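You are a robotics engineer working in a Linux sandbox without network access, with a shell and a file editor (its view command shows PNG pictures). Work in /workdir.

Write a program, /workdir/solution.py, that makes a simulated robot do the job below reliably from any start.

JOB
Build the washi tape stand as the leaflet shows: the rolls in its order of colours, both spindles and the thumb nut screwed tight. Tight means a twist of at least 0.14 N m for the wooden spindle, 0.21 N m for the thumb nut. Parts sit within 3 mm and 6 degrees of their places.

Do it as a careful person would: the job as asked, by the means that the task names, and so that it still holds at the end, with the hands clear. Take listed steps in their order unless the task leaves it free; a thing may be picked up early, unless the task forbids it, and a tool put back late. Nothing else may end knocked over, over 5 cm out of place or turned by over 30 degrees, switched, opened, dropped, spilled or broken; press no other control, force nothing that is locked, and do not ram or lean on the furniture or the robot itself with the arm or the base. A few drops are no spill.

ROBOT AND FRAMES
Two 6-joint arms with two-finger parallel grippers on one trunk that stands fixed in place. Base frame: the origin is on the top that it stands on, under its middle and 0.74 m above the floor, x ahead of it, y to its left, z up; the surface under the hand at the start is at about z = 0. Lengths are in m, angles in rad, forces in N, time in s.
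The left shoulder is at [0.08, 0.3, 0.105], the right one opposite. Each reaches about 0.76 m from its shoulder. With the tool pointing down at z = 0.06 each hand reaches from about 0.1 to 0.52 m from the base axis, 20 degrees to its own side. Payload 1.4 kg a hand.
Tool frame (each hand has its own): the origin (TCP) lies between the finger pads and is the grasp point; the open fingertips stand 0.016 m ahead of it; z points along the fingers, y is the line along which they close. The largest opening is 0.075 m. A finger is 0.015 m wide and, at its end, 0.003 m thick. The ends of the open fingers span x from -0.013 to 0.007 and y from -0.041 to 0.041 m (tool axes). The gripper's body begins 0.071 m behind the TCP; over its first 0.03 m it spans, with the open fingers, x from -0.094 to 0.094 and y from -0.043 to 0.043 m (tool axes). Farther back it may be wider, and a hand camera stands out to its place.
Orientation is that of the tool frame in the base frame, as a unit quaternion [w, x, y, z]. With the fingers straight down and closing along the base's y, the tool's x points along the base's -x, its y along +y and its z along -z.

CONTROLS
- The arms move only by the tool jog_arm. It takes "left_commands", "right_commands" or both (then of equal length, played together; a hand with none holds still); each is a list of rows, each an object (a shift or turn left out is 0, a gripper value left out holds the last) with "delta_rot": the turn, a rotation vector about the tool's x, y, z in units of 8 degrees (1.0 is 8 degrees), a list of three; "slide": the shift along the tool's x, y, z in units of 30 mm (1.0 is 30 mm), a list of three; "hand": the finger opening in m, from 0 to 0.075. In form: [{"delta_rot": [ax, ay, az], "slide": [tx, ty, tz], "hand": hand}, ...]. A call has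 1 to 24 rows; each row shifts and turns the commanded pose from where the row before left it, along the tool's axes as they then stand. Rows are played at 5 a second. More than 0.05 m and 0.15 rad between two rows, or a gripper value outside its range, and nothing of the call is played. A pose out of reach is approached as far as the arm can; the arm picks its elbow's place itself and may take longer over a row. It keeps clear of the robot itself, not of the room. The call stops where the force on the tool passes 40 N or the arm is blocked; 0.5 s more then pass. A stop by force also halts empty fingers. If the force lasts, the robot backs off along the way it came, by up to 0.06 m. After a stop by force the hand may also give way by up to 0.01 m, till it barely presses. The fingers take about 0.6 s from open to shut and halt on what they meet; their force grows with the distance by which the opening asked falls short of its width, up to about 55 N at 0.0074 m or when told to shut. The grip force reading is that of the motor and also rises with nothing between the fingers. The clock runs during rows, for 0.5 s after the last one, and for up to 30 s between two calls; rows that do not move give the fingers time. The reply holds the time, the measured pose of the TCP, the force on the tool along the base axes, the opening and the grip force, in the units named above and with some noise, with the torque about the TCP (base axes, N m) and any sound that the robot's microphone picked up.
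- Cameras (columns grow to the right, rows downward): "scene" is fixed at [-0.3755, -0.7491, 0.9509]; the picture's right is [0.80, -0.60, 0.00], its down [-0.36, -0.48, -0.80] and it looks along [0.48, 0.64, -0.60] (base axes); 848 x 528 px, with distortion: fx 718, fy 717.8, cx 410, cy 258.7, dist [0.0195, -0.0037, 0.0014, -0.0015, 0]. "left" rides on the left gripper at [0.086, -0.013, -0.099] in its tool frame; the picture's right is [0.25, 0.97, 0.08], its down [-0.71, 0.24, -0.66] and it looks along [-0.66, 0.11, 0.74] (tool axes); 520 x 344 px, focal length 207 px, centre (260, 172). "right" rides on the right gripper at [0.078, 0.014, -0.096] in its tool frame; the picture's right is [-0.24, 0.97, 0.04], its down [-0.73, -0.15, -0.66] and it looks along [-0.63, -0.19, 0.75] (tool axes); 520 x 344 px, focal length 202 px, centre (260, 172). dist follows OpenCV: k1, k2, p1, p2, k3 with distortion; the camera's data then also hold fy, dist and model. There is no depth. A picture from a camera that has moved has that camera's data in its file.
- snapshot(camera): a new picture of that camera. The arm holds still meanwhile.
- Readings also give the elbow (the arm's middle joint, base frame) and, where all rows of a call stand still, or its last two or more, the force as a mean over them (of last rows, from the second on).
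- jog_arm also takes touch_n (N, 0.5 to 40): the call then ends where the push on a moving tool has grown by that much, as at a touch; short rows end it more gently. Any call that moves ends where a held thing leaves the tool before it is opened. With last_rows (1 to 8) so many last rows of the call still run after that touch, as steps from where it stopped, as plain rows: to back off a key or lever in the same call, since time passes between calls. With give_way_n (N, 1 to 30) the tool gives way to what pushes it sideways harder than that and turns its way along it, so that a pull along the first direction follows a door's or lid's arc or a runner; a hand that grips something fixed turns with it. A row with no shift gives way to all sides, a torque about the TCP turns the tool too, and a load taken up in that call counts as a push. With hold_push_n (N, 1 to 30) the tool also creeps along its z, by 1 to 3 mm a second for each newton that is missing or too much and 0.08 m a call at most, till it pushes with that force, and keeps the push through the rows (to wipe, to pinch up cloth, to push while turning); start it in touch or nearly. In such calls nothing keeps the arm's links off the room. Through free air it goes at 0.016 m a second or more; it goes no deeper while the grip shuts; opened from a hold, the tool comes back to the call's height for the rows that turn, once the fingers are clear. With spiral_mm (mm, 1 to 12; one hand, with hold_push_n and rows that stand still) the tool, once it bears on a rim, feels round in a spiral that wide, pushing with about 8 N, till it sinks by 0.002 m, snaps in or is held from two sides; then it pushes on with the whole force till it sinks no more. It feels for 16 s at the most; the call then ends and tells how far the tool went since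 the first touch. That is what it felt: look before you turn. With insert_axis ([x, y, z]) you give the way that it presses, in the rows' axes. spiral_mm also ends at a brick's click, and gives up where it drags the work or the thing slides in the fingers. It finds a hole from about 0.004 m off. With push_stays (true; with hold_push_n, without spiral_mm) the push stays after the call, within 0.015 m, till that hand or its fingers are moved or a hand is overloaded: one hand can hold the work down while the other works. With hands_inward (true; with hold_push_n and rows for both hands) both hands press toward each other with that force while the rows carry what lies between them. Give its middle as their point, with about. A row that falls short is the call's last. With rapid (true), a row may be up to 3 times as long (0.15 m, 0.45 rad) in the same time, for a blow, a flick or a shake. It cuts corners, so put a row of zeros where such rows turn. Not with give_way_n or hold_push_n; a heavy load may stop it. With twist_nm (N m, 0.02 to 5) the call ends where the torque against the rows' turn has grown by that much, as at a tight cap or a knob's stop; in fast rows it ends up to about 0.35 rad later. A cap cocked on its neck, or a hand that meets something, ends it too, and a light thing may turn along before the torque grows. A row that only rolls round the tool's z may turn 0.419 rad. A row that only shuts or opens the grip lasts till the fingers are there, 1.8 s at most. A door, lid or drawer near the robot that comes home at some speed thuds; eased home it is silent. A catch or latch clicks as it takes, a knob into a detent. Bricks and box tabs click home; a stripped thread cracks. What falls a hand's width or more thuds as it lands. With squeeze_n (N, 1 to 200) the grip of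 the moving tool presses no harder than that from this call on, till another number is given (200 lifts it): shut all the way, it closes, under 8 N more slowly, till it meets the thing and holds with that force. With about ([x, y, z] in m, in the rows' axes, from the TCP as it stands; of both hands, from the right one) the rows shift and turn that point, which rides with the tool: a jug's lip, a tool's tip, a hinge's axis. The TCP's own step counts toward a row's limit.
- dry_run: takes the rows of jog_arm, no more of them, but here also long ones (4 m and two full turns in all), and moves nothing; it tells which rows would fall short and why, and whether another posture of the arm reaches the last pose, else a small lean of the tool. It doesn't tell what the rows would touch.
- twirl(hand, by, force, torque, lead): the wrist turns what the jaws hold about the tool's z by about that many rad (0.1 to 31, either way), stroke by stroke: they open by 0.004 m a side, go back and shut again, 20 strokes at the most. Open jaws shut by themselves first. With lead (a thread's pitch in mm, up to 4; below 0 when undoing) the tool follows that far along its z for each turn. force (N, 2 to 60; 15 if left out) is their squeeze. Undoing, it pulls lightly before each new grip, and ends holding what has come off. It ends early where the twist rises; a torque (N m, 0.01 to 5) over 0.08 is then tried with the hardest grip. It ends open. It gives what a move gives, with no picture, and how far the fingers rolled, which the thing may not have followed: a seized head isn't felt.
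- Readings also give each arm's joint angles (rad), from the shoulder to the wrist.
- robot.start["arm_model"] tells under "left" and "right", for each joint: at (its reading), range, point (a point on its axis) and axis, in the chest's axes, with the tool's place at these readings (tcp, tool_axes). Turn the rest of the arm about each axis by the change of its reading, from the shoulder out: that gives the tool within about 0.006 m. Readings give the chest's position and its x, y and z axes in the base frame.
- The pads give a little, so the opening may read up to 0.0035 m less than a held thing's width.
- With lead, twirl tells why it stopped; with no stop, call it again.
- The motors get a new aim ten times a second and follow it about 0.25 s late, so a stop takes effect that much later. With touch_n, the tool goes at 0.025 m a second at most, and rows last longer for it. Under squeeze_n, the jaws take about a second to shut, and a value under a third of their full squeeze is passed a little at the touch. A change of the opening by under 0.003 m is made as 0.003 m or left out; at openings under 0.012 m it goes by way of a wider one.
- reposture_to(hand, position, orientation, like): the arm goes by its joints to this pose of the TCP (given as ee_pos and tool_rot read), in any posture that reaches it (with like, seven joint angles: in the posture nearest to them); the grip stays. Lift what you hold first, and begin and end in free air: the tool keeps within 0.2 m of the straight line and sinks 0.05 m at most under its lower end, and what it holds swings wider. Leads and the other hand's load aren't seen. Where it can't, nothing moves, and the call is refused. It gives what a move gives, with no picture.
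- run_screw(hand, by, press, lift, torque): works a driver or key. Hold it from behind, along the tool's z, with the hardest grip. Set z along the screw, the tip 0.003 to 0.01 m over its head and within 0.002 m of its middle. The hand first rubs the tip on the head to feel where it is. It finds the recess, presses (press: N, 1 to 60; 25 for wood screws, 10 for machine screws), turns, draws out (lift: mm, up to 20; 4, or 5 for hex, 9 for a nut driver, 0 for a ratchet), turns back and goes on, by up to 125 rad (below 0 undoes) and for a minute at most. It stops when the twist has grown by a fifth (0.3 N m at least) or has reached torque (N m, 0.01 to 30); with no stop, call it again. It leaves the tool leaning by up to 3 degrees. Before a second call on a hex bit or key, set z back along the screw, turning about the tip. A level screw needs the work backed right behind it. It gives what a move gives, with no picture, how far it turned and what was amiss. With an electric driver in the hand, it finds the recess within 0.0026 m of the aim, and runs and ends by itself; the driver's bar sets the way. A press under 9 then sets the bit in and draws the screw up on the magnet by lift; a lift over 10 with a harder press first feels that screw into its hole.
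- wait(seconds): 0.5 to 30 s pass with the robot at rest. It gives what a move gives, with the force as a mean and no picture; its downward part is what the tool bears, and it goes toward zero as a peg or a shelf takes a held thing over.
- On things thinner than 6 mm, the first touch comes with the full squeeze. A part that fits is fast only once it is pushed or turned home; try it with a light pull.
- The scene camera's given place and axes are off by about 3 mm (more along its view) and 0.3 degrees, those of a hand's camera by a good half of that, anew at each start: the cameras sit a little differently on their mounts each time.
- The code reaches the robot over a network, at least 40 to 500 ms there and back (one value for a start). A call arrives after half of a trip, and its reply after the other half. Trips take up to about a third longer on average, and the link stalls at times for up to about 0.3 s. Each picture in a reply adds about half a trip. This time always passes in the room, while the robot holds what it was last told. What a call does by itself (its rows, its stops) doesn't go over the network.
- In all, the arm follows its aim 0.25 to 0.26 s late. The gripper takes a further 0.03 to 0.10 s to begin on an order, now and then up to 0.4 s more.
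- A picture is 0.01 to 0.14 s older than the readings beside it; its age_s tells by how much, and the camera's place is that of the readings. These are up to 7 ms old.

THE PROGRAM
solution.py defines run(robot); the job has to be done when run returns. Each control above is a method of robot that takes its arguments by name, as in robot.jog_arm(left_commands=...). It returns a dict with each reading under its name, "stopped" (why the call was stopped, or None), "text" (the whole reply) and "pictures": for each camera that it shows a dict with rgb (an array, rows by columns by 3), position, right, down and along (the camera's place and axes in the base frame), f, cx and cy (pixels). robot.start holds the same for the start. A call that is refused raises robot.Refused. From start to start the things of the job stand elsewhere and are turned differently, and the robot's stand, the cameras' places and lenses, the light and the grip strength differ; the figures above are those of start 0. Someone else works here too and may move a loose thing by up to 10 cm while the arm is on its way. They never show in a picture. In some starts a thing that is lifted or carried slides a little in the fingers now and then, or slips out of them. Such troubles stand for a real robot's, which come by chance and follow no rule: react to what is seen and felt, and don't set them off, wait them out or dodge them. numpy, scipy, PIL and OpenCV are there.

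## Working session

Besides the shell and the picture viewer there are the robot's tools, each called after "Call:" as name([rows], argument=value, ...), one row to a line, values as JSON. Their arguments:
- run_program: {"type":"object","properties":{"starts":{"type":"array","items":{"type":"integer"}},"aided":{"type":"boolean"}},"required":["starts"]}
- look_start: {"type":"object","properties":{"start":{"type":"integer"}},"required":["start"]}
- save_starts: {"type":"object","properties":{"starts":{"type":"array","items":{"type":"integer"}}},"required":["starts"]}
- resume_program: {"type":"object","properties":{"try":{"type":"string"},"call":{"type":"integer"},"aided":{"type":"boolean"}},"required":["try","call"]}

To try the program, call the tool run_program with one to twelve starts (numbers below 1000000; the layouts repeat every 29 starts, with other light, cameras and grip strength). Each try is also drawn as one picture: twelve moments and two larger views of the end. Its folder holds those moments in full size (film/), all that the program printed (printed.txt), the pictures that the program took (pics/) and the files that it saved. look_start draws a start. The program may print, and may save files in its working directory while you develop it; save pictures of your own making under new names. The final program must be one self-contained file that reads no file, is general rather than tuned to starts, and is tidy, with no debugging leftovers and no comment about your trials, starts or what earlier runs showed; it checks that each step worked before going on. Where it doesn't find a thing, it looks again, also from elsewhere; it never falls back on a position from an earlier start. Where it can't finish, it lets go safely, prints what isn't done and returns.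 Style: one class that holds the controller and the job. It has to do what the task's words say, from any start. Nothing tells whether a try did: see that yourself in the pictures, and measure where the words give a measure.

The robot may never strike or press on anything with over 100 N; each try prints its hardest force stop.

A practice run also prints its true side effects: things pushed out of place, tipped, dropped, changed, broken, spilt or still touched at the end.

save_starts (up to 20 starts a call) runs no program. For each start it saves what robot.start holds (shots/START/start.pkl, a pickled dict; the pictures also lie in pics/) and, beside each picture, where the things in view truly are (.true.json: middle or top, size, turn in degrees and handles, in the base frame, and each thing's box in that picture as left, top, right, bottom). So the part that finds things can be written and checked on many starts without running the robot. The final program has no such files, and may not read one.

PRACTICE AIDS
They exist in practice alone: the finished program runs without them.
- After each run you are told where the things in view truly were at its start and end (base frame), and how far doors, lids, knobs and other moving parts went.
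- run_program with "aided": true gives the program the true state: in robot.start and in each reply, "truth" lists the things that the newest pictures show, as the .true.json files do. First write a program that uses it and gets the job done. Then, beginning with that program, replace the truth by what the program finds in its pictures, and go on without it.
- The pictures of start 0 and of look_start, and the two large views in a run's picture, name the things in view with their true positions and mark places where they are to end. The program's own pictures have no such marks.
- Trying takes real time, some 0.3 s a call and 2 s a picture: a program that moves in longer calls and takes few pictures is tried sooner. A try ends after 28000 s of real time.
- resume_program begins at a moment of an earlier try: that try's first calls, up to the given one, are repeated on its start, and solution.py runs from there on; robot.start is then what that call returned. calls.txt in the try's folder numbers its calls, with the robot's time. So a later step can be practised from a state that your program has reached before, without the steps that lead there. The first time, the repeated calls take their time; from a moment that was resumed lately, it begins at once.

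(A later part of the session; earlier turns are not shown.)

```bash
cd /workdir && cat src/e_move.py
```

```text
    # ---------------------------------------------------------------- moving

    def _clearance(self, arm, q, gap, spare=(), load=None):
        """For rows of joint angles, how far the hand and its load keep from the table, from the known things, from the
        robot's body, and from what may lie where the table is not known to be bare."""
        balls = gripper_hull(gap, arm.side)
        if load:
            points = load.shape.edges[::len(load.shape.edges) // 60 | 1, 0] @ load.R.T + load.p
            balls = np.r_[balls, np.c_[points, np.zeros(len(points))]]
        p, R, joints = self._true_arm(arm, q)[:3]
        forearm = np.linspace(joints[:, 2], joints[:, 3], 7, axis=1)
        points = np.concatenate([p[:, None] + balls[:, :3] @ R.transpose(0, 2, 1), forearm], 1)
        radii = np.r_[balls[:, 3], np.full(7, 0.03)]
        wall = np.interp(points[..., 1], TABLE[0, :, 1], self.wall)
        nearest = (wall - points[..., 0]) * np.cos(0.47) + points[..., 2] * np.sin(0.47)
        near, body = points[..., 0] < 0.22, np.full(nearest.shape, np.inf)
        body[near] = distance_to([*self.fixtures, solid(0.05, 0.4, 0.065, at=arm.origin[:2] * [1, -1])], points[near])
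        for part in self._known_parts():
            if part is not load and not any(part is other for other in spare):
                origin, axes = self._frame(part)
                near = length(points - origin - axes @ part.shape.middle) < part.shape.size + radii + 0.025
                nearest[near] = np.minimum(nearest[near], distance_to(part.shape.solids, (points[near] - origin) @ axes))
        height = points[..., 2] - radii
        return np.array([height - self.floor, np.minimum(nearest - radii, 0.025), body - radii - BODY_MARGIN,
                         np.where(self._is_bare(points), np.inf, height - CLUTTER_HEIGHT)]).min(2)

    def _is_bare(self, points):
        cells = np.clip(np.round((points - TABLE[0, 0])[..., :2] / CELL).astype(int), 0, np.array(self.bare.shape) - 1)
        return self.bare[cells[..., 0], cells[..., 1]]

    def _raised(self, arm, q, rise):
        """A posture above another, with the tool leaning outward where the wrist can bend no farther."""
        p, R = self._forward(arm, q)[:2]
        radial = (p - arm.origin) * [1, 1, 0]
        inward = unit(radial) * np.clip(4 * (length(radial) - 0.25), -0.3, 1)
        return np.clip(self._inverse(arm, p + rise * (UP - inward), R), *(arm.limits + [0.03, -0.03]).T) if rise else q

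    def _route(self, arm, start, goal, gap):
        """The lowest way between two postures that keeps clear of things, and by how much it does."""
        ends = self._forward(arm, np.array([start, goal]))[0]
        tight = np.minimum(self._clearance(arm, np.array([start, goal]), gap, load=arm.held), 0)[:, None] - 0.001
        best = None
        rises = (0, 0.03, 0.07, 0.12, 0.18)
        for up, down in sorted(((a, b) for a in rises for b in rises), key=sum):
            path = [start, self._raised(arm, start, up), self._raised(arm, goal, down), goal]
            way = np.concatenate([np.linspace(a, b, int(np.abs(b - a) @ [16, 16, 12, 8, 8, 4]) + 2)[1:]
                                  for a, b in zip(path, path[1:])])
            wanted = np.minimum((tight + 0.2 * length(self._forward(arm, way)[0][:, None] - ends)).min(2), 0.02)
            margin = (self._clearance(arm, way, gap, load=arm.held) - wanted).min()
            if best is None or margin > best[1] + 0.002:
                best = [q for q, last in zip(path[1:], path) if q is not last], margin
            if best[1] > -0.002:
                break
        return best

    def _travel(self, arm, goal, opening=None):
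        opening = None if arm.held else opening
        gap = arm.gap if opening is None else max(opening, arm.gap)
        if self._leeway(arm, goal) < -0.15:
            raise RuntimeError("a pose is out of reach")
        path, margin = self._route(arm, arm.q, goal, gap)
        if margin < -0.004: self.say('tight route', margin * 1e3) #D
        self._follow(arm, path, opening)

    def _admits(self, arm, p, R):
        """Whether the robot lets its tool come down to a pose that may be near its own body."""
        for q in self._joints_for(arm, p + np.outer([0, 0.04, 0.02], UP), R):
            if self._clearance(arm, q[None], FULL_OPENING)[2, 0] < 0.03:
                self._make_way_for(arm)
                rows = self._rows(arm, [*np.linspace(arm.q, self._raised(arm, q, 0.07), 8), q])
                if "last pose" in self.robot.dry_run(**{f"{arm.name}_commands": rows})["text"]:
                    return False
        return True

    def _glide(self, arm, p, R, **options):
        """Take the tool to a pose along a straight line."""
        start, axes = self._tool(arm)
        turn = rotation_vector(R @ axes.T)
        shares = np.linspace(0, 1, int(length(p - start) / 0.015) + 2)[1:, None]
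        self._trace(arm, start + shares * (p - start), spin(shares * turn) @ axes, **options)

    def _trace(self, arm, p, R, **options):
        """Take the tool through some poses."""
        path = self._joints_for(arm, p, R)
        if self._leeway(arm, path).min() < -0.25:
            raise RuntimeError("a pose is out of reach")
        self._follow(arm, np.clip(path, *arm.limits.T), **options)

    def _rise(self, arm, height, **options):
        p, R = self._tool(arm)
        self._glide(arm, p + height * UP, R, **options)

    def _withdraw(self, arm):
        """Take a hand straight up from among the things, as far as the arm can."""
        p, R = self._tool(arm)
        heights = np.linspace(0, max(ABOVE_ALL + 0.005 - p[2], 0.01), 8)[1:]
        in_reach = self._leeway(arm, self._joints_for(arm, p + np.outer(heights, UP), R)) > -0.15
        if in_reach.any():
            self._rise(arm, heights[in_reach].max())

    def _nudge(self, arm, point, shift, tolerance=(0.0003, 0.0008, 0.0003), **options):
        """Shift a point that rides with the tool a little, sideways, up and outward each by one joint alone.

        Every move has some scatter, but a joint that need not move stays put by its friction. Tells whether any had to.
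        """
        points, axes = self._true_arm(arm, arm.q)[2:]
        joints = [0, 1, 3]
        effects = np.cross(axes, point - points)[joints]
        turns = np.linalg.solve(effects.T, shift)
        q = arm.q.copy()
        q[joints] += turns * (np.abs(turns) * length(effects) > tolerance)
        if (q == arm.q).all():
            return False
        self._follow(arm, [q], **options)
        return True

    def _settle(self, arm, p, tolerance):
        """Nudge the tool to a place that it has nearly reached."""
        for _ in range(4):
            tool = self._tool(arm)[0]
            if tolerance[0] > 0.001 and length(p - tool) > 0.003: self.say('settle', _, (p - tool) * 1e3) #D
            if not self._nudge(arm, tool, p - tool, tolerance):
                break

    def _grip(self, arm, opening, **options):
        self._jog(arm, [{"hand": float(opening)}], **options)

    # ---------------------------------------------------------------- grasping

    @staticmethod
    def _holds(part, shifts=(0.0,)):
        """A part's poses in the tool frame when it is pinched at each tilt, and at some shifts from its middle."""
        R = (about("y", np.tile(TILTS, len(shifts))) @ TOOL_DOWN).transpose(0, 2, 1)
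        return PINCH - GRIPS[part.kind].height * R[..., 2] - np.repeat(shifts, len(TILTS))[:, None] * R[..., 0], R

    def _reaches(self, arm, part, holds, p, R, rises):
        """How an arm can have a part at a pose, and at some heights above it.

        For each hold (None: the present one) and each turn about the part's own axis it gives the tool's pose and a
        cost, which is infinite where the arm cannot reach or would run into something. After setbacks, chance has a
        say in it.
        """
        holds = holds or (part.p[None], part.R[None])
        turns = about("z", np.arange(0, 6.28, np.pi if part.kind == "bar" else TURN_STEP))
        tool_R = R @ turns @ holds[1].transpose(0, 2, 1)[:, None]
        tool_p = p - (tool_R @ holds[0][:, None, :, None])[..., 0]
        q = self._joints_for(arm, tool_p + np.array(rises)[:, None, None, None] * UP, tool_R)
        leeway = np.minimum(self._leeway(arm, q), q[..., 2] - arm.crook - LEAST_BEND).min(0)
        cost = np.full(leeway.shape, np.inf)
        ok = (leeway > 0.03) & (tool_R[..., 2, 2] < -0.3) & (np.abs(tool_R[..., 2, 1]) < 0.14)
        if ok.any():
            floor, room, body, clutter = self._clearance(arm, q[0][ok], GRIPS[part.kind].width + 0.014, spare=[part])
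            cost[ok] = (np.where((floor > -0.001) & (room > 0.001) & (body > -BODY_MARGIN), 0, np.inf)
                        + 0.004 / (np.abs(room) + 0.001) + 50 * np.maximum(0.01 - body, 0)
                        + 0.02 / leeway[ok] + 4 * (1 + tool_R[ok][:, 2, 2]) + 0.1 * np.abs(q[0][ok][:, 5])
                        - 20 * np.minimum(clutter, 0) + 0.5 * self.setbacks * self.random.random(len(room)))
        return Record(p=tool_p, R=tool_R, cost=cost)

    def _tool_for(self, arm, p, R, like):
        """The tool pose that puts the held part at a pose, turned about the part's axis to be nearest to `like`."""
        part = arm.held
        x = R.T @ like @ part.R[:, 0]
        turn = np.round(heading(x) / np.pi) * np.pi if part.kind == "bar" else heading(x)
        tool_R = R @ about("z", turn) @ part.R.T
        return p - tool_R @ part.p, tool_R

    @staticmethod
    def _feels(arm, part):
        """Whether the jaws are as far apart as a part is wide."""
        return -0.006 < arm.gap - GRIPS[part.kind].width < 0.002

    def _seize(self, arm, part, squeeze=None):
        self._grip(arm, 0, squeeze_n=squeeze or GRIPS[part.kind].squeeze)
        if not self._feels(arm, part):
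            self.say('gap', arm.gap) #D
            raise RuntimeError(f"the jaws missed the {part.name}")

    def _centre_in_jaws(self, part):
        """Tell the filter that the jaws have a part squarely between them."""
        lever = GRIPS[part.kind].height * part.R[:, 2]
        lines = [part.R[:, 2], part.R[:, 0]][:2 if part.kind == "bar" else 1]
        across = np.eye(3)[1]
        slopes = np.array([np.r_[across, np.cross(lever, across)]] + [np.r_[0, 0, 0, np.cross(line, across)] for line in lines])
        errors = np.array([part.p + lever] + lines)[:, 1]
        weights = np.array([0.0003, 0.006, 0.006][:len(errors)]) ** -2
        self._learn(slopes @ np.eye(len(self.covariance))[part.slot], np.diag(weights), -weights * errors)

    def _let_go(self, arm):
        part, arm.held = arm.held, None
        self._hand_over(part, None)
        self._grip(arm, GRIPS[part.kind].width + 0.013)
```

```bash
cd /workdir && sed -n 1,40p src/b_ctrl.py && cat src/g_carry.py src/f_survey.py
```

```text
class StandBuilder:
    """The robot's controller, its picture of the table, and the job."""

    def __init__(self, robot):
        self.robot = robot
        self.arms = {name: self._make_arm(name, k) for k, name in enumerate(("left", "right"))}
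        self.left, self.right = self.arms.values()
        self.busy = self.left
        self.scene_slot = slice(2 * len(ARM_SPREAD), 2 * len(ARM_SPREAD) + 6)
        self.parts = []
        self.base = self._make_part("base", "base", None, None)
        studs, tube_top = (-STUD_OFFSET, STUD_OFFSET), PLATE_TOP + TUBE_LENGTH
        self.rolls = [self._make_part(f"{colour} roll", "roll", colour,
                                      seat(x, PLATE_TOP + k * ROLL_HEIGHT, PLATE_TOP + SPINDLE_LENGTH, 0.001, 0.075))
                      for k, layer in enumerate(ROLL_LAYERS) for colour, x in zip(layer, studs)]
        bar = self._make_part("keeper bar", "bar", "wood", seat(0, tube_top, ROD_TOP, 0.0005, 0.086))
        spindles = [self._make_part(f"{side} spindle", "spindle", "wood",
                                    seat(x, PLATE_TOP, STUD_TOP, 0.0004, twist=SPINDLE_TWIST))
                    for side, x in zip(("left", "right"), studs)]
        tube = self._make_part("brass tube", "tube", "brass", seat(0, PLATE_TOP, ROD_TOP, 0.0005, 0.087))
        nut = self._make_part("thumb nut", "nut", "brass",
                              seat(0, tube_top + BAR_HEIGHT, ROD_TOP, 0.0004, twist=NUT_TWIST))
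        self.to_do = [*spindles, tube, *self.rolls, bar, nut]
        self.setbacks = 0
        self.false_alarms = set()
        self.errors = np.zeros(self.scene_slot.stop)
        self.covariance = np.zeros((self.parts[-1].slot.stop,) * 2)
        self._doubt_calibration()
        self.table_colour = {}
        self.fixtures = [solid(0, 0.07, 0.055), solid(0, 0.115, 0.038), solid(0, 0.2, 0.037, at=(-0.02, 0)),
                         solid(0, 0.6, 0.05, at=(-0.07, 0))]
        for arm in self.arms.values():
            self.fixtures += [solid(0, 0.14, 0.04, at=arm.origin[:2]), solid(0, 0.012, 0, (0.04, 0.108), arm.origin[:2])]
        self.floor = ABOVE_ALL
        self.wall = np.full(TABLE.shape[1], NEAREST_WALL)
        self.bare = np.zeros(TABLE.shape[:2], bool)
        self.random = np.random.default_rng(0)
        self._read(robot.start)
        self.cameras = {name: self._describe_camera(arm) for name, arm in self.arms.items()}


    # ---------------------------------------------------------------- fetching parts

    def _free_poses(self, part):
        """Some poses on bare table where a part could be put down to be taken again."""
        points = TABLE[45:115:4, ::4].reshape(-1, 3)
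        edge = cv2.distanceTransform(np.uint8(self.bare), cv2.DIST_L2, 5)[45:115:4, ::4].ravel() * CELL
        reach = np.max([length((points - arm.origin)[:, :2]) for arm in self.arms.values()], 0)
        merit = np.minimum(np.minimum(self._room(points, part), edge), 0.08) - 0.15 * np.maximum(reach - 0.4, 0)
        spots = []
        for k in np.argsort(-merit)[:200]:
            if len(spots) < 10 and all(length(points[k] - spot) > 0.05 for spot in spots):
                spots.append(points[k])
        ways = [(np.eye(3), part.shape.middle[2])]
        if part.kind == "bar" or part.R[2, 2] < 0.7:
            ways += [self._ways_to_rest(part, direction)[-1] for direction in np.arange(0.5, 6.28, np.pi / 3)]
        for spot in spots:
            for R, height in ways:
                p = spot + height * UP - R @ part.shape.middle
                shadow = (p + part.shape.edges[::7, 0] @ R.T) * [1, 1, 0]
                if self._is_bare(shadow + 0.012 * unit(shadow - spot)).all() and self._room(shadow, part).min() > 0.015:
                    yield p, R

    def _plan(self, part):
        """Choose the arm and the grasp for a part, and where to put it down if no one grasp can take it to its seat."""
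        shifts = (0, 0.025, -0.025, 0.05, -0.05) if part.kind == "bar" else (0,)
        arms, holds = list(self.arms.values()), self._holds(part, shifts)
        off_centre = 20 * np.repeat(np.abs(shifts), len(TILTS))
        grasps = [self._reaches(arm, part, holds, part.p, part.R, (0, 0.035)) for arm in arms]
        here = np.array([reach.cost.min(1) for reach in grasps])
        there = np.where(off_centre, np.inf, [self._seat_reaches(arm, part, holds).cost.min(1) for arm in arms])
        stops, onward = [None], [there]
        if self.setbacks or (here + there).min() > there.min() + 2:
            stops += self._free_poses(part)
            via = np.array([[self._reaches(arm, part, holds, *stop, (0, 0.035)).cost.min(1) for arm in arms]
                            for stop in stops[1:]]).reshape(-1, *there.shape) + off_centre
            for _ in range(2):
                onward = [there, *(via + 1.2 + (via + np.min(onward, 0)).min((1, 2), keepdims=True))]
        total = np.array([reach.cost for reach in grasps]) + np.min(onward, 0)[..., None]
        for best in np.argsort(total, None)[:min(np.isfinite(total).sum(), 150)]:
            a, hold, turn = np.unravel_index(best, total.shape)
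            stop = stops[np.array(onward)[:, a, hold].argmin()]
            self.say('plan', part.name, arms[a].name, 'cost', total[a, hold, turn], here.min(), there.min(), 'tilt', np.degrees(TILTS[hold % len(TILTS)]), shifts[hold // len(TILTS)], 'via', stop and (stop[0], stop[1][2, 2])) #D
            if self._admits(arms[a], grasps[a].p[hold, turn], grasps[a].R[hold, turn]):
                return Record(arm=arms[a], p=grasps[a].p[hold, turn], R=grasps[a].R[hold, turn], stop=stop)
        raise RuntimeError(f"no grasp takes the {part.name} to its place")

    def _pick(self, arm, part, p, R):
        """Take a part from the table with the tool at a pose."""
        offset, axes = (p - part.p) @ part.R, part.R.T @ R
        self._make_way_for(arm)
        self._travel(arm, self._joints_for(arm, p + 0.04 * UP, R), GRIPS[part.kind].width + 0.014)
        for rise in (0.012, 0.002):
            self.covariance[part.slot, part.slot] += self._resting_doubt(part.kind, part.R, 0.002, 0.03)
            if self._is_gone(part, self._look(arm, part)):
                raise RuntimeError(f"the {part.name} is not where it was")
            self._glide(arm, part.p + part.R @ offset + rise * UP, part.R @ axes)
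        self._settle(arm, part.p + part.R @ offset, (0.0007, 0.0005, 0.0007))
        self._seize(arm, part)
        arm.held = part
        self._hand_over(part, arm)
        self._add_doubt(part, [0.0005, 0.005, 0.0005, 0.05, 0.01, 0.05])
        self._centre_in_jaws(part)
        self.say('seized', arm.gap * 1e3, part.p * 1e3, arm.force) #D
        self._rise(arm, 0.035)

    def _check_hold(self, arm, least=0.002):
        """Make sure that the jaws still have their part, and see how it sits in them."""
        part = arm.held
        if not self._feels(arm, part):
            raise RuntimeError(f"the {part.name} has slipped out")
        for slide in (least, 0.006, 0.012):
            self._add_doubt(part, [slide, 0.0002, slide, 0.002, 25 * slide, 0.002])
            scores = self._look(arm, part)
            if scores.get(part.name, 1) >= MATCH:
                break
        return scores

    def _set_down(self, arm, p, R):
        """Put the held part on the table at a pose."""
        part = arm.held
        reach = self._reaches(arm, part, None, p, R, (0.002, 0.025))
        if np.isinf(reach.cost.min()):
            raise RuntimeError(f"the {part.name} cannot be put down there")
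        like = reach.R[0, reach.cost.argmin()]
        self._travel(arm, self._joints_for(arm, *self._tool_for(arm, p + 0.025 * UP, R, like)))
        self._check_hold(arm)
        self._glide(arm, *self._tool_for(arm, p + 0.005 * UP, R, like))
        self._glide(arm, *self._tool_for(arm, p - 0.002 * UP, R, like), free=False)
        self._let_go(arm)
        self.say('set down', part.p * 1e3, part.R[:, 2], arm.force) #D
        self._rest(part, np.r_[part.p[:2], p[2]], R, 0.002, 0.03)
        self._rise(arm, 0.04)

    def _put_aside(self, arm):
        """Leave the held part at a free place, letting go of it as low as the hand can get."""
        part = arm.held
        for height in (0, 0.004, 0.01, 0.02):
            for p, R in self._free_poses(part):
                if np.isfinite(self._reaches(arm, part, None, p + height * UP, R, (0.002, 0.025)).cost.min()):
                    self._set_down(arm, p + height * UP, R)
                    return

    def _fetch(self, part):
        """Get a part into a hand that can take it to its seat, and give that arm."""
        for _ in range(4):
            plan = self._plan(part)
            self._pick(plan.arm, part, plan.p, plan.R)
            if plan.stop is None:
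                return plan.arm
            self._set_down(plan.arm, *plan.stop)
            self._find_missing(part)
        raise RuntimeError(f"the {part.name} gets no nearer to its place")

    # ---------------------------------------------------------------- looking round

    def _park(self, arm):
        """Fold an arm away to its own side."""
        turn = about("z", arm.side * 1.1)
        goal = self._inverse(arm, arm.origin + turn @ [0.2, 0, 0.13], turn @ about("y", -0.4) @ TOOL_DOWN)
        if np.abs(goal - arm.q).max() > 0.1:
            self._travel(arm, goal, FULL_OPENING)

    def _vantages(self, arm, points, count, facing):
        """Some postures high above the things from which, taken together, the hand's camera sees points well."""
        azimuth, reach, height, tilt, lean, roll = self.random.uniform(
            [-1.5, 0.17, 0.16, 0, -0.3, -2], [1.5, 0.45, 0.27, 0.7, 0.3, 2], (2500, 6)).T
        turn = about("z", azimuth)
        q = self._joints_for(arm, arm.origin * [1, 1, 0] + reach[:, None] * turn[..., 0] + height[:, None] * UP,
                             turn @ about("y", -tilt) @ about("x", lean) @ about("z", roll) @ TOOL_DOWN)
        q = q[self._leeway(arm, q) > 0.05]
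        q = q[self._clearance(arm, q, FULL_OPENING, load=arm.held).min(0) > 0.024]
        camera = self.cameras[arm.name]
        p, R = self._true_arm(arm, q)[:2]
        local = (points - p[:, None]) @ R
        rays = (local - camera.p) @ R.transpose(0, 2, 1)
        merit = sample(camera.clear, project(camera, local)) * np.clip(-2 * np.sum(unit(rays) * facing, -1) - 0.6, 0, 1)
        merit *= (0.3 / length(rays)) ** 2
        chosen = []
        for _ in range(count):
            chosen.append(np.argmin(np.exp(-1.5 * (merit + merit[chosen].sum(0))).sum(1)
                                    + sum(1e3 * (np.abs(q - q[k]).max(1) < 0.4) for k in chosen)))
        return sorted(q[chosen], key=lambda angles: (angles[5] > 0, angles[0] * np.sign(angles[5])))

    def _make_way_for(self, arm):
        self._park(self.right if arm is self.left else self.left)
        self.busy = arm

    def _look_at(self, arm, points, count, facing=UP):
        """Look at some points from a number of places, and give the views one by one."""
        self._make_way_for(arm)
        for q in self._vantages(arm, points, count, facing):
            self._travel(arm, q, FULL_OPENING)
            yield self._study(self._snapshot(arm.name))

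    def _look_everywhere(self):
        area = TABLE[12:-28:10, 15:-10:10].reshape(-1, 3)
        area = area[distance_to(self.fixtures, area + 0.01 * UP) > 0.01]
        for arm in self.arms.values():
            self._park(arm)
        yield self._study(self._snapshot("scene"))
        yield from self._look_at(self.right, area[area[:, 1] < 0.15], 4)
        yield from self._look_at(self.left, area[area[:, 1] > -0.15], 8)

    def _survey(self):
        """Find all parts, the table's free places and the front of the base. The rolls serve to calibrate the arms."""
        if self.bare.any(): return #D
        views = []
        for needed in (0.55, 0.45, 0.3):
            for view in self._look_everywhere():
                views.append(view)
                for roll in self.rolls:
                    if roll.p is None or roll.misses > 1:
                        self._find(roll, [view], 0.2)
            for view in views:
                with self._recalled(view):
                    self._place_camera(view)
            for part in self.parts:
                if part.p is None or self._evidence(part, part.p, part.R, views) < needed:
                    self._find(part, views, needed)
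            missing = [part.name for part in self.parts if part.p is None]
            if not missing:
                break
        else:
            raise RuntimeError("not found: " + ", ".join(missing))
        self._map_table(views)
        self.floor = 0.0
        self.covariance *= 2
        # From here on the left arm's foot fixes the table frame, so that the map stays true.
        foot = [OFFSET.start, STAND.start, STAND.start + 1, STAND.stop - 1]
        self._learn(np.eye(len(self.covariance))[foot], 1e7 * np.eye(len(foot)), np.zeros(len(foot)))
        self._find_front(views)

    def _find_front(self, views):
        for _ in range(5):
            if self._read_label(views):
                return
            sides = np.outer([1, -1], self.base.R[:, 1])
            views = views + list(self._look_at(self.busy, self.base.p + PLATE_HALF[1] * sides, 2, sides))
        raise RuntimeError("the label on the base cannot be seen")

    def _find_on_seat(self, part, views):
        """Whether some views show a part on its seat."""
        if part is self.base or self.base.p is None:
            return False
        heights = part.seat.z + THREAD_LENGTH * np.array([0, 0.5, 1] if part.seat.twist else [0])
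        evidence = [self._evidence(part, *self._over(part, height), views) for height in heights]
        if max(evidence) > 0.4:
            self._seat(part, heights[np.argmax(evidence)])
        return max(evidence) > 0.4

    def _find_again(self, part):
        """Look for a part that is not where it was: first round its last place, then all over the table."""
        searches = [(self._look_everywhere(), 0.55), (self._look_everywhere(), 0.35)]
        last, mounted = None if part.p is None else self._frame(part)[0], part.carrier is self.base
        if last is not None:
            around = last * [1, 1, 0] + np.mgrid[-2:3, -2:3, 0:1].reshape(3, -1).T * 0.045
            searches.insert(0, (self._look_at(self.busy, around, 4), 0.5))
        part.p, self.floor, views = None, ABOVE_ALL, []
        try:
            for search, needed in searches:
                views += search
                if self._find_on_seat(part, views) or self._find(part, views, needed):
                    break
        finally:
            part.misses, self.floor = 0, 0.0
        if part.p is None:
            if not mounted:
                raise RuntimeError(f"the {part.name} cannot be found")
            self._seat(part, part.seat.z)
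        if last is not None and length(self._frame(part)[0] - last) < 0.004:
            self.false_alarms.add(part.name)
        if part is self.base:
            self._find_front(views)

    def _find_missing(self, needed):
        """Look for the loose parts, and for the one that is needed now, if they have been missed."""
        for part in self.parts:
            if (part.carrier is None or part is needed) and (part.p is None or part.misses > 1):
                self._find_again(part)

    def _is_gone(self, part, scores, needed=MISMATCH):
        """Whether a look has missed a part, unless that has proved wrong before in this step."""
        return scores.get(part.name, 1) < needed and part.name not in self.false_alarms

    def _look(self, arm, *last):
        """Take a picture with a hand's camera as it stands, allowing for things having been nudged."""
        for part in self._known_parts():
            if part.carrier is None:
                self._add_doubt(part, [0.0002, 0.0002, 0, 0, 0, 0.002 * (part.kind in ("base", "bar"))])
        view = self._study(self._snapshot(arm.name), last)
        self.said(view, arm) #D
        return view.scores
```

```bash
cd /workdir && cat src/h_mount.py
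```

```text
    # ---------------------------------------------------------------- mounting parts

    def _over(self, part, height):
        """The pose on the axis of a part's seat at a height."""
        return self.base.p + self.base.R @ [part.seat.x, 0, height], self.base.R

    def _height(self, part):
        return self._frame(part)[0][2]

    def _off_axis(self, part):
        return length(self._frame(part)[0] - self._over(part, self._height(part))[0])

    def _seat_reaches(self, arm, part, holds, top=None):
        """Like _reaches, for a part on its seat's axis. With a thread, `stroke` tells how far it can then be turned."""
        def down_to(height):
            return self._reaches(arm, part, holds, *self._over(part, height), (0, (top or part.seat.entry + 0.008) - height))

        if part.kind == "roll":
            # A roll slides the last bit by itself; a longer one only where the hand has no room farther down.
            reach = down_to(max(part.seat.z, 0.03))
            reach.cost = np.minimum(reach.cost, down_to(max(part.seat.z, 0.048)).cost + 4)
            return reach
        reach = down_to(part.seat.z)
        if part.seat.twist:
            ahead = np.array([np.roll(reach.cost, k, 1) for k in range(17)])
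            steps = np.cumprod(np.isfinite(ahead), 0).sum(0) - 1
            reach.stroke = steps * TURN_STEP
            cost = 0.3 * reach.cost + 24 / np.maximum(steps, 1) + 12 * (1 + reach.R[..., 2, 2])
            reach.cost = np.where(steps > 3, cost, np.inf)
        return reach

    def _line_up(self, arm, like, offset):
        """Bring the held part just above the top of what it goes onto. Tells whether the base was there."""
        part = arm.held
        entry, play = part.seat.entry, part.seat.play
        self._make_way_for(arm)
        self._travel(arm, self._joints_for(arm, *self._tool_for(arm, *self._over(part, entry + 0.014), like)))
        self._add_doubt(self.base, [0.001, 0.001, 0, 0, 0, 0.01])
        if self._is_gone(self.base, self._check_hold(arm), MATCH):
            return False
        p, R = self._over(part, entry + 0.004)
        self._glide(arm, *self._tool_for(arm, p + offset, R, like))
        self._check_hold(arm, 0.0005)
        for _ in range(7):
            point = self._frame(part)[0]
            if not self._nudge(arm, point, self._over(part, entry + 0.003)[0] + offset - point, (play, 0.001, play)):
                break
        self.say('lined up', _, self.where(part)) #D
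        return True

    def _push(self, arm, depth, radii=(), turn=0.0):
        """Aim the held part, upright, some way below where it is; on the way rub it round in circles, or turn it."""
        point = self._frame(arm.held)[0]
        p, R = self._tool_for(arm, point, self.base.R, self._tool(arm)[1])
        radii = np.r_[np.repeat(radii, 7), 0]
        shifts = radii[:, None] * about("z", 0.9 * np.arange(len(radii)))[..., 0] - depth * UP
        turns = about("z", np.linspace(0, turn, len(radii) + 1)[1:])
        self._trace(arm, point + turns @ (p - point) + shifts, turns @ R, free=False)
        sunk = point[2] - self._height(arm.held)
        self.say('push', depth * 1e3, len(radii), turn, 'sunk', sunk * 1e3, self.where(arm.held), arm.force, arm.twist) #D
        return sunk

    def _slide_on(self, arm):
        """Lower the lined-up part onto its seat, working it past whatever it catches on. Tells whether it got there."""
        part = arm.held
        self._nudge(arm, self._frame(part)[0], -0.008 * UP, free=False)
        self.say('first', self.where(part), arm.force) #D
        rubs = 0
        caught = self._height(part) > part.seat.entry - 0.0025
        while self._height(part) > part.seat.clear:
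            if caught:
                rubs += 1
                if rubs > (2 if self._height(part) > part.seat.entry - 0.004 else 5):
                    return False
                self._push(arm, 0.0025, (0.0015, 0.0025, 0.0035) if rubs % 2 else (0.003, 0.004, 0.005))
            caught = self._push(arm, 0.006) < 0.003
        heights = np.arange(part.seat.z - 0.001, max(self._height(part), part.seat.z), 0.002)
        p, R = self._tool_for(arm, self._frame(part)[0] * [1, 1, 0], self.base.R, self._tool(arm)[1])
        room = self._clearance(arm, self._joints_for(arm, p + np.outer(heights, UP), R), arm.gap, spare=[part])[1]
        lowest = heights[np.argmax(room >= min(0.001, room[-1]))] if part.kind == "roll" else heights[0]
        self._glide(arm, p + lowest * UP, R, free=False, pace=0.008)
        self.say('down', lowest * 1e3, self.where(part), arm.force) #D
        for _ in range(3):
            if self._height(part) > lowest + 0.004:
                self._push(arm, 0.006, (0.002,))
        self._check_hold(arm)
        p, R = self._frame(part)
        highest = p[2] + BAR_HALF[0] * abs(R[2, 0]) * (part.kind == "bar")
        self.say('checked', self.where(part), highest * 1e3) #D
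        return highest < lowest + 0.007 and self._off_axis(part) < 0.005

    def _start_thread(self, arm, stroke):
        """Turn the lined-up part onto its thread. Tells whether it then holds against a light pull."""
        self._nudge(arm, self._frame(arm.held)[0], -0.007 * UP, free=False)
        self.say('first', self.where(arm.held), arm.force) #D
        self._push(arm, 0.003, (0.0015, 0.0025, 0.0035))
        self._push(arm, 0.004, (0.002, 0.002, 0), -stroke)
        return self._push(arm, -0.007) > -0.0035

    def _leave_on_seat(self, arm):
        part = arm.held
        self._let_go(arm)
        self._seat(part, part.seat.z + THREAD_LENGTH * bool(part.seat.twist))

    def _lift_off(self, arm):
        """Lift the held part clear of its seat by light pulls, or leave it there if it does not come."""
        while arm.held and self._height(arm.held) < arm.held.seat.entry + 0.005:
            if self._push(arm, -0.007) > -0.003 and self._push(arm, -0.007, (0.0015,)) > -0.003:
                self._leave_on_seat(arm)

    def _put_on(self, part):
        """Fetch a part and leave it on its seat, or on the first turn of its thread."""
        arm = self._fetch(part)
        for attempt in range(10):
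            reach = self._seat_reaches(arm, part, None, part.seat.entry)
            if np.isinf(reach.cost.min()):
                raise RuntimeError(f"the {part.name} sits badly in the jaws")
            best = 0, reach.cost.argmin()
            offset = 0.0007 * np.sqrt(max(attempt - 1, 0)) * about("z", 2.4 * attempt)[:, 0]
            if not self._line_up(arm, reach.R[best], offset):
                self._rise(arm, max(ABOVE_ALL - self._height(part), 0.005))
                self._find_again(self.base)
            elif self._start_thread(arm, reach.stroke[best]) if part.seat.twist else self._slide_on(arm):
                self._leave_on_seat(arm)
            else:
                self._lift_off(arm)
            if not arm.held:
                return
        raise RuntimeError(f"the {part.name} does not go on")

    def _plan_strokes(self, part):
        """Choose the arm, the grasp and the angle of the strokes with which a part is screwed down."""
        holds = self._holds(part)
        reaches = [(arm, self._seat_reaches(arm, part, holds, part.seat.z + THREAD_LENGTH)) for arm in self.arms.values()]
        arm, reach = min(reaches, key=lambda pair: pair[1].cost.min() + 2 * (pair[0] is not self.busy))
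        if np.isinf(reach.cost.min()):
            raise RuntimeError(f"no hand can turn the {part.name}")
        best = np.unravel_index(reach.cost.argmin(), reach.cost.shape)
        self.say('screw', arm.name, np.degrees(TILTS[best[0]]), np.degrees(reach.stroke[best])) #D
        return Record(arm=arm, part=part, hold=holds[0][best[0]], R=reach.R[best], angle=reach.stroke[best])

    def _wound(self, stroke):
        """How far through a stroke the hand is."""
        turn = heading(stroke.R[:, 1]) - heading(self._tool(stroke.arm)[1][:, 1])
        return stroke.angle / 2 + wrap(turn - stroke.angle / 2)

    def _stroke_pose(self, stroke, angle):
        R = about("z", -angle) @ stroke.R
        return self._frame(stroke.part)[0] - R @ stroke.hold, R

    def _wind(self, stroke, end, step=0.27, sink=0.0, **options):
        """Swing the hand round a part's axis up to an angle of its stroke."""
        start = self._wound(stroke)
        p, R = self._stroke_pose(stroke, np.linspace(start, end, int(abs(end - start) / step) + 2)[1:])
        self._trace(stroke.arm, p - sink * UP, R, rapid=step > 0.14, free=not sink, **options)

    def _tighten(self, stroke):
        """Lean on a snug part with the hardest grip. Tells whether it bears well over the twist that counts as tight.

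        The twist is read with the joints' friction and some noise in it, hence the margins.
        """
        arm, needed, twists = stroke.arm, stroke.part.seat.twist, []
        self._wind(stroke, stroke.angle / 2 - 0.3)
        self._seize(arm, stroke.part, 200)
        for angle in stroke.angle / 2 + np.linspace(-0.25, 0.3, 10):
            self._wind(stroke, angle, 0.1, 0.002)
            twists.append(arm.twist)
            if twists[-1] > needed + 0.24 or sum(twists[-3:]) / 3 > needed + 0.15:
                self.say('tightened', np.array(twists)) #D
                return True
        self.say('not tightened', np.array(twists)) #D
        return False

    def _screw_down(self, part):
        """Turn a started part stroke by stroke until it is tight."""
        stroke = self._plan_strokes(part)
        arm, opening = stroke.arm, GRIPS[part.kind].width + 0.013
        self._make_way_for(arm)
        angle = self._wound(stroke)
        if length(self._tool(arm)[0] - self._stroke_pose(stroke, angle)[0]) > 0.012 or not -0.4 < angle < stroke.angle + 0.4:
            q = self._joints_for(arm, *self._stroke_pose(stroke, stroke.angle / 2))
            self._travel(arm, self._raised(arm, q, 0.03), opening)
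            self._look(arm, part)
            self._glide(arm, *self._stroke_pose(stroke, stroke.angle / 2))
        for _ in range(int(2 * np.pi * (THREAD_LENGTH / THREAD_PITCH + 5) / stroke.angle)):
            self._wind(stroke, 0)
            self._add_doubt(part, [0, 0, 0.0004, 0, 0, 0])
            self._look(arm, part)
            self._settle(arm, self._stroke_pose(stroke, self._wound(stroke))[0], (0.003, 0.002, 0.003))
            nearly_down = part.p[2] < part.seat.z + 0.002
            self._seize(arm, part, 28)
            try:
                self._wind(stroke, stroke.angle, 0.13 if nearly_down else 0.27, 0.001, twist_nm=0.18)
                snug = arm.twist > 0.17
            except RuntimeError as e: #D
                self.say('stop', str(e)[26:120]) #D
                snug = True #D
            except RuntimeError:
                snug = True
            part.p[2] = max(part.p[2] - THREAD_PITCH * self._wound(stroke) / (2 * np.pi), part.seat.z)
            self.say('stroke', _, self._wound(stroke), 'z', part.p[2] * 1e3, 'twist', arm.twist, arm.force, self.true(part)) #D
            self._grip(arm, opening)
            if snug:
                tight = self._tighten(stroke)
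                self._grip(arm, opening)
                self._add_doubt(self.base, [0.002, 0.002, 0, 0, 0, 0.03])
                if tight and part.p[2] < part.seat.z + 0.003:
                    return
        raise RuntimeError(f"the {part.name} does not get tight")

    # ---------------------------------------------------------------- the job

    def _mount(self, part):
        """Do one step of the leaflet, from whatever state the part is in."""
        self._find_missing(part)
        if part.carrier is not self.base:
            self._put_on(part)
        if part.seat.twist:
            self._screw_down(part)
        arm = self.busy
        self._withdraw(arm)
        if self._is_gone(part, self._look(arm, part)) and part.misses:
            raise RuntimeError(f"the {part.name} is not on its seat")
        self.say('MOUNTED', part.name, part.p * 1e3, self.true(part), self.true(self.base)) #D

    def _recover(self, part):
        """After a setback, get the hands empty and clear, and mark the part to be looked for again."""
        arm = part.carrier if self._is_arm(part.carrier) else self.busy
        if arm.held and self._feels(arm, part):
            self._make_way_for(arm)
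            if self.base.p is not None and self._off_axis(part) < 0.02:
                self._lift_off(arm)
        if arm.held and self._feels(arm, part):
            self._put_aside(arm)
        part.misses = 2
        if arm.held:
            self._let_go(arm)
        else:
            self._grip(arm, max(min(arm.gap, FULL_OPENING), GRIPS[part.kind].width + 0.013))
        self._withdraw(arm)

    def _do_step(self, part):
        """Mount a part, and try anew after each of the first few setbacks."""
        self.setbacks, self.false_alarms = 0, set()
        self.checkpoint(part.name) #D
        while True:
            try:
                if self.setbacks:
                    self._recover(part)
                return self._mount(part)
            except (RuntimeError, ValueError, self.robot.Refused):
                self.setback() #D
                self.setbacks += 1
                if self.setbacks > 7:
                    raise

    def _stand_down(self):
        """Leave both hands empty and clear of the work."""
        for arm in self.arms.values():
            for _ in range(3):
                with suppress(RuntimeError, ValueError, self.robot.Refused):
                    if arm.held or (self.to_do and arm is self.busy):
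                        self._recover(self.to_do[0])
                    self._park(arm)
                    break

    def build(self):
        """Do the whole job, and say what is left undone if it cannot be finished."""
        try:
            self._survey()
            while self.to_do:
                self._do_step(self.to_do[0])
                del self.to_do[0]
            print("The stand is built.")
        except Exception as trouble:
            self.setback() #D
            print(f"Gave up: {trouble}. Not mounted, or not tight: {', '.join(part.name for part in self.to_do)}.")
        self._stand_down()


def run(robot):
    StandBuilder(robot).build()
```

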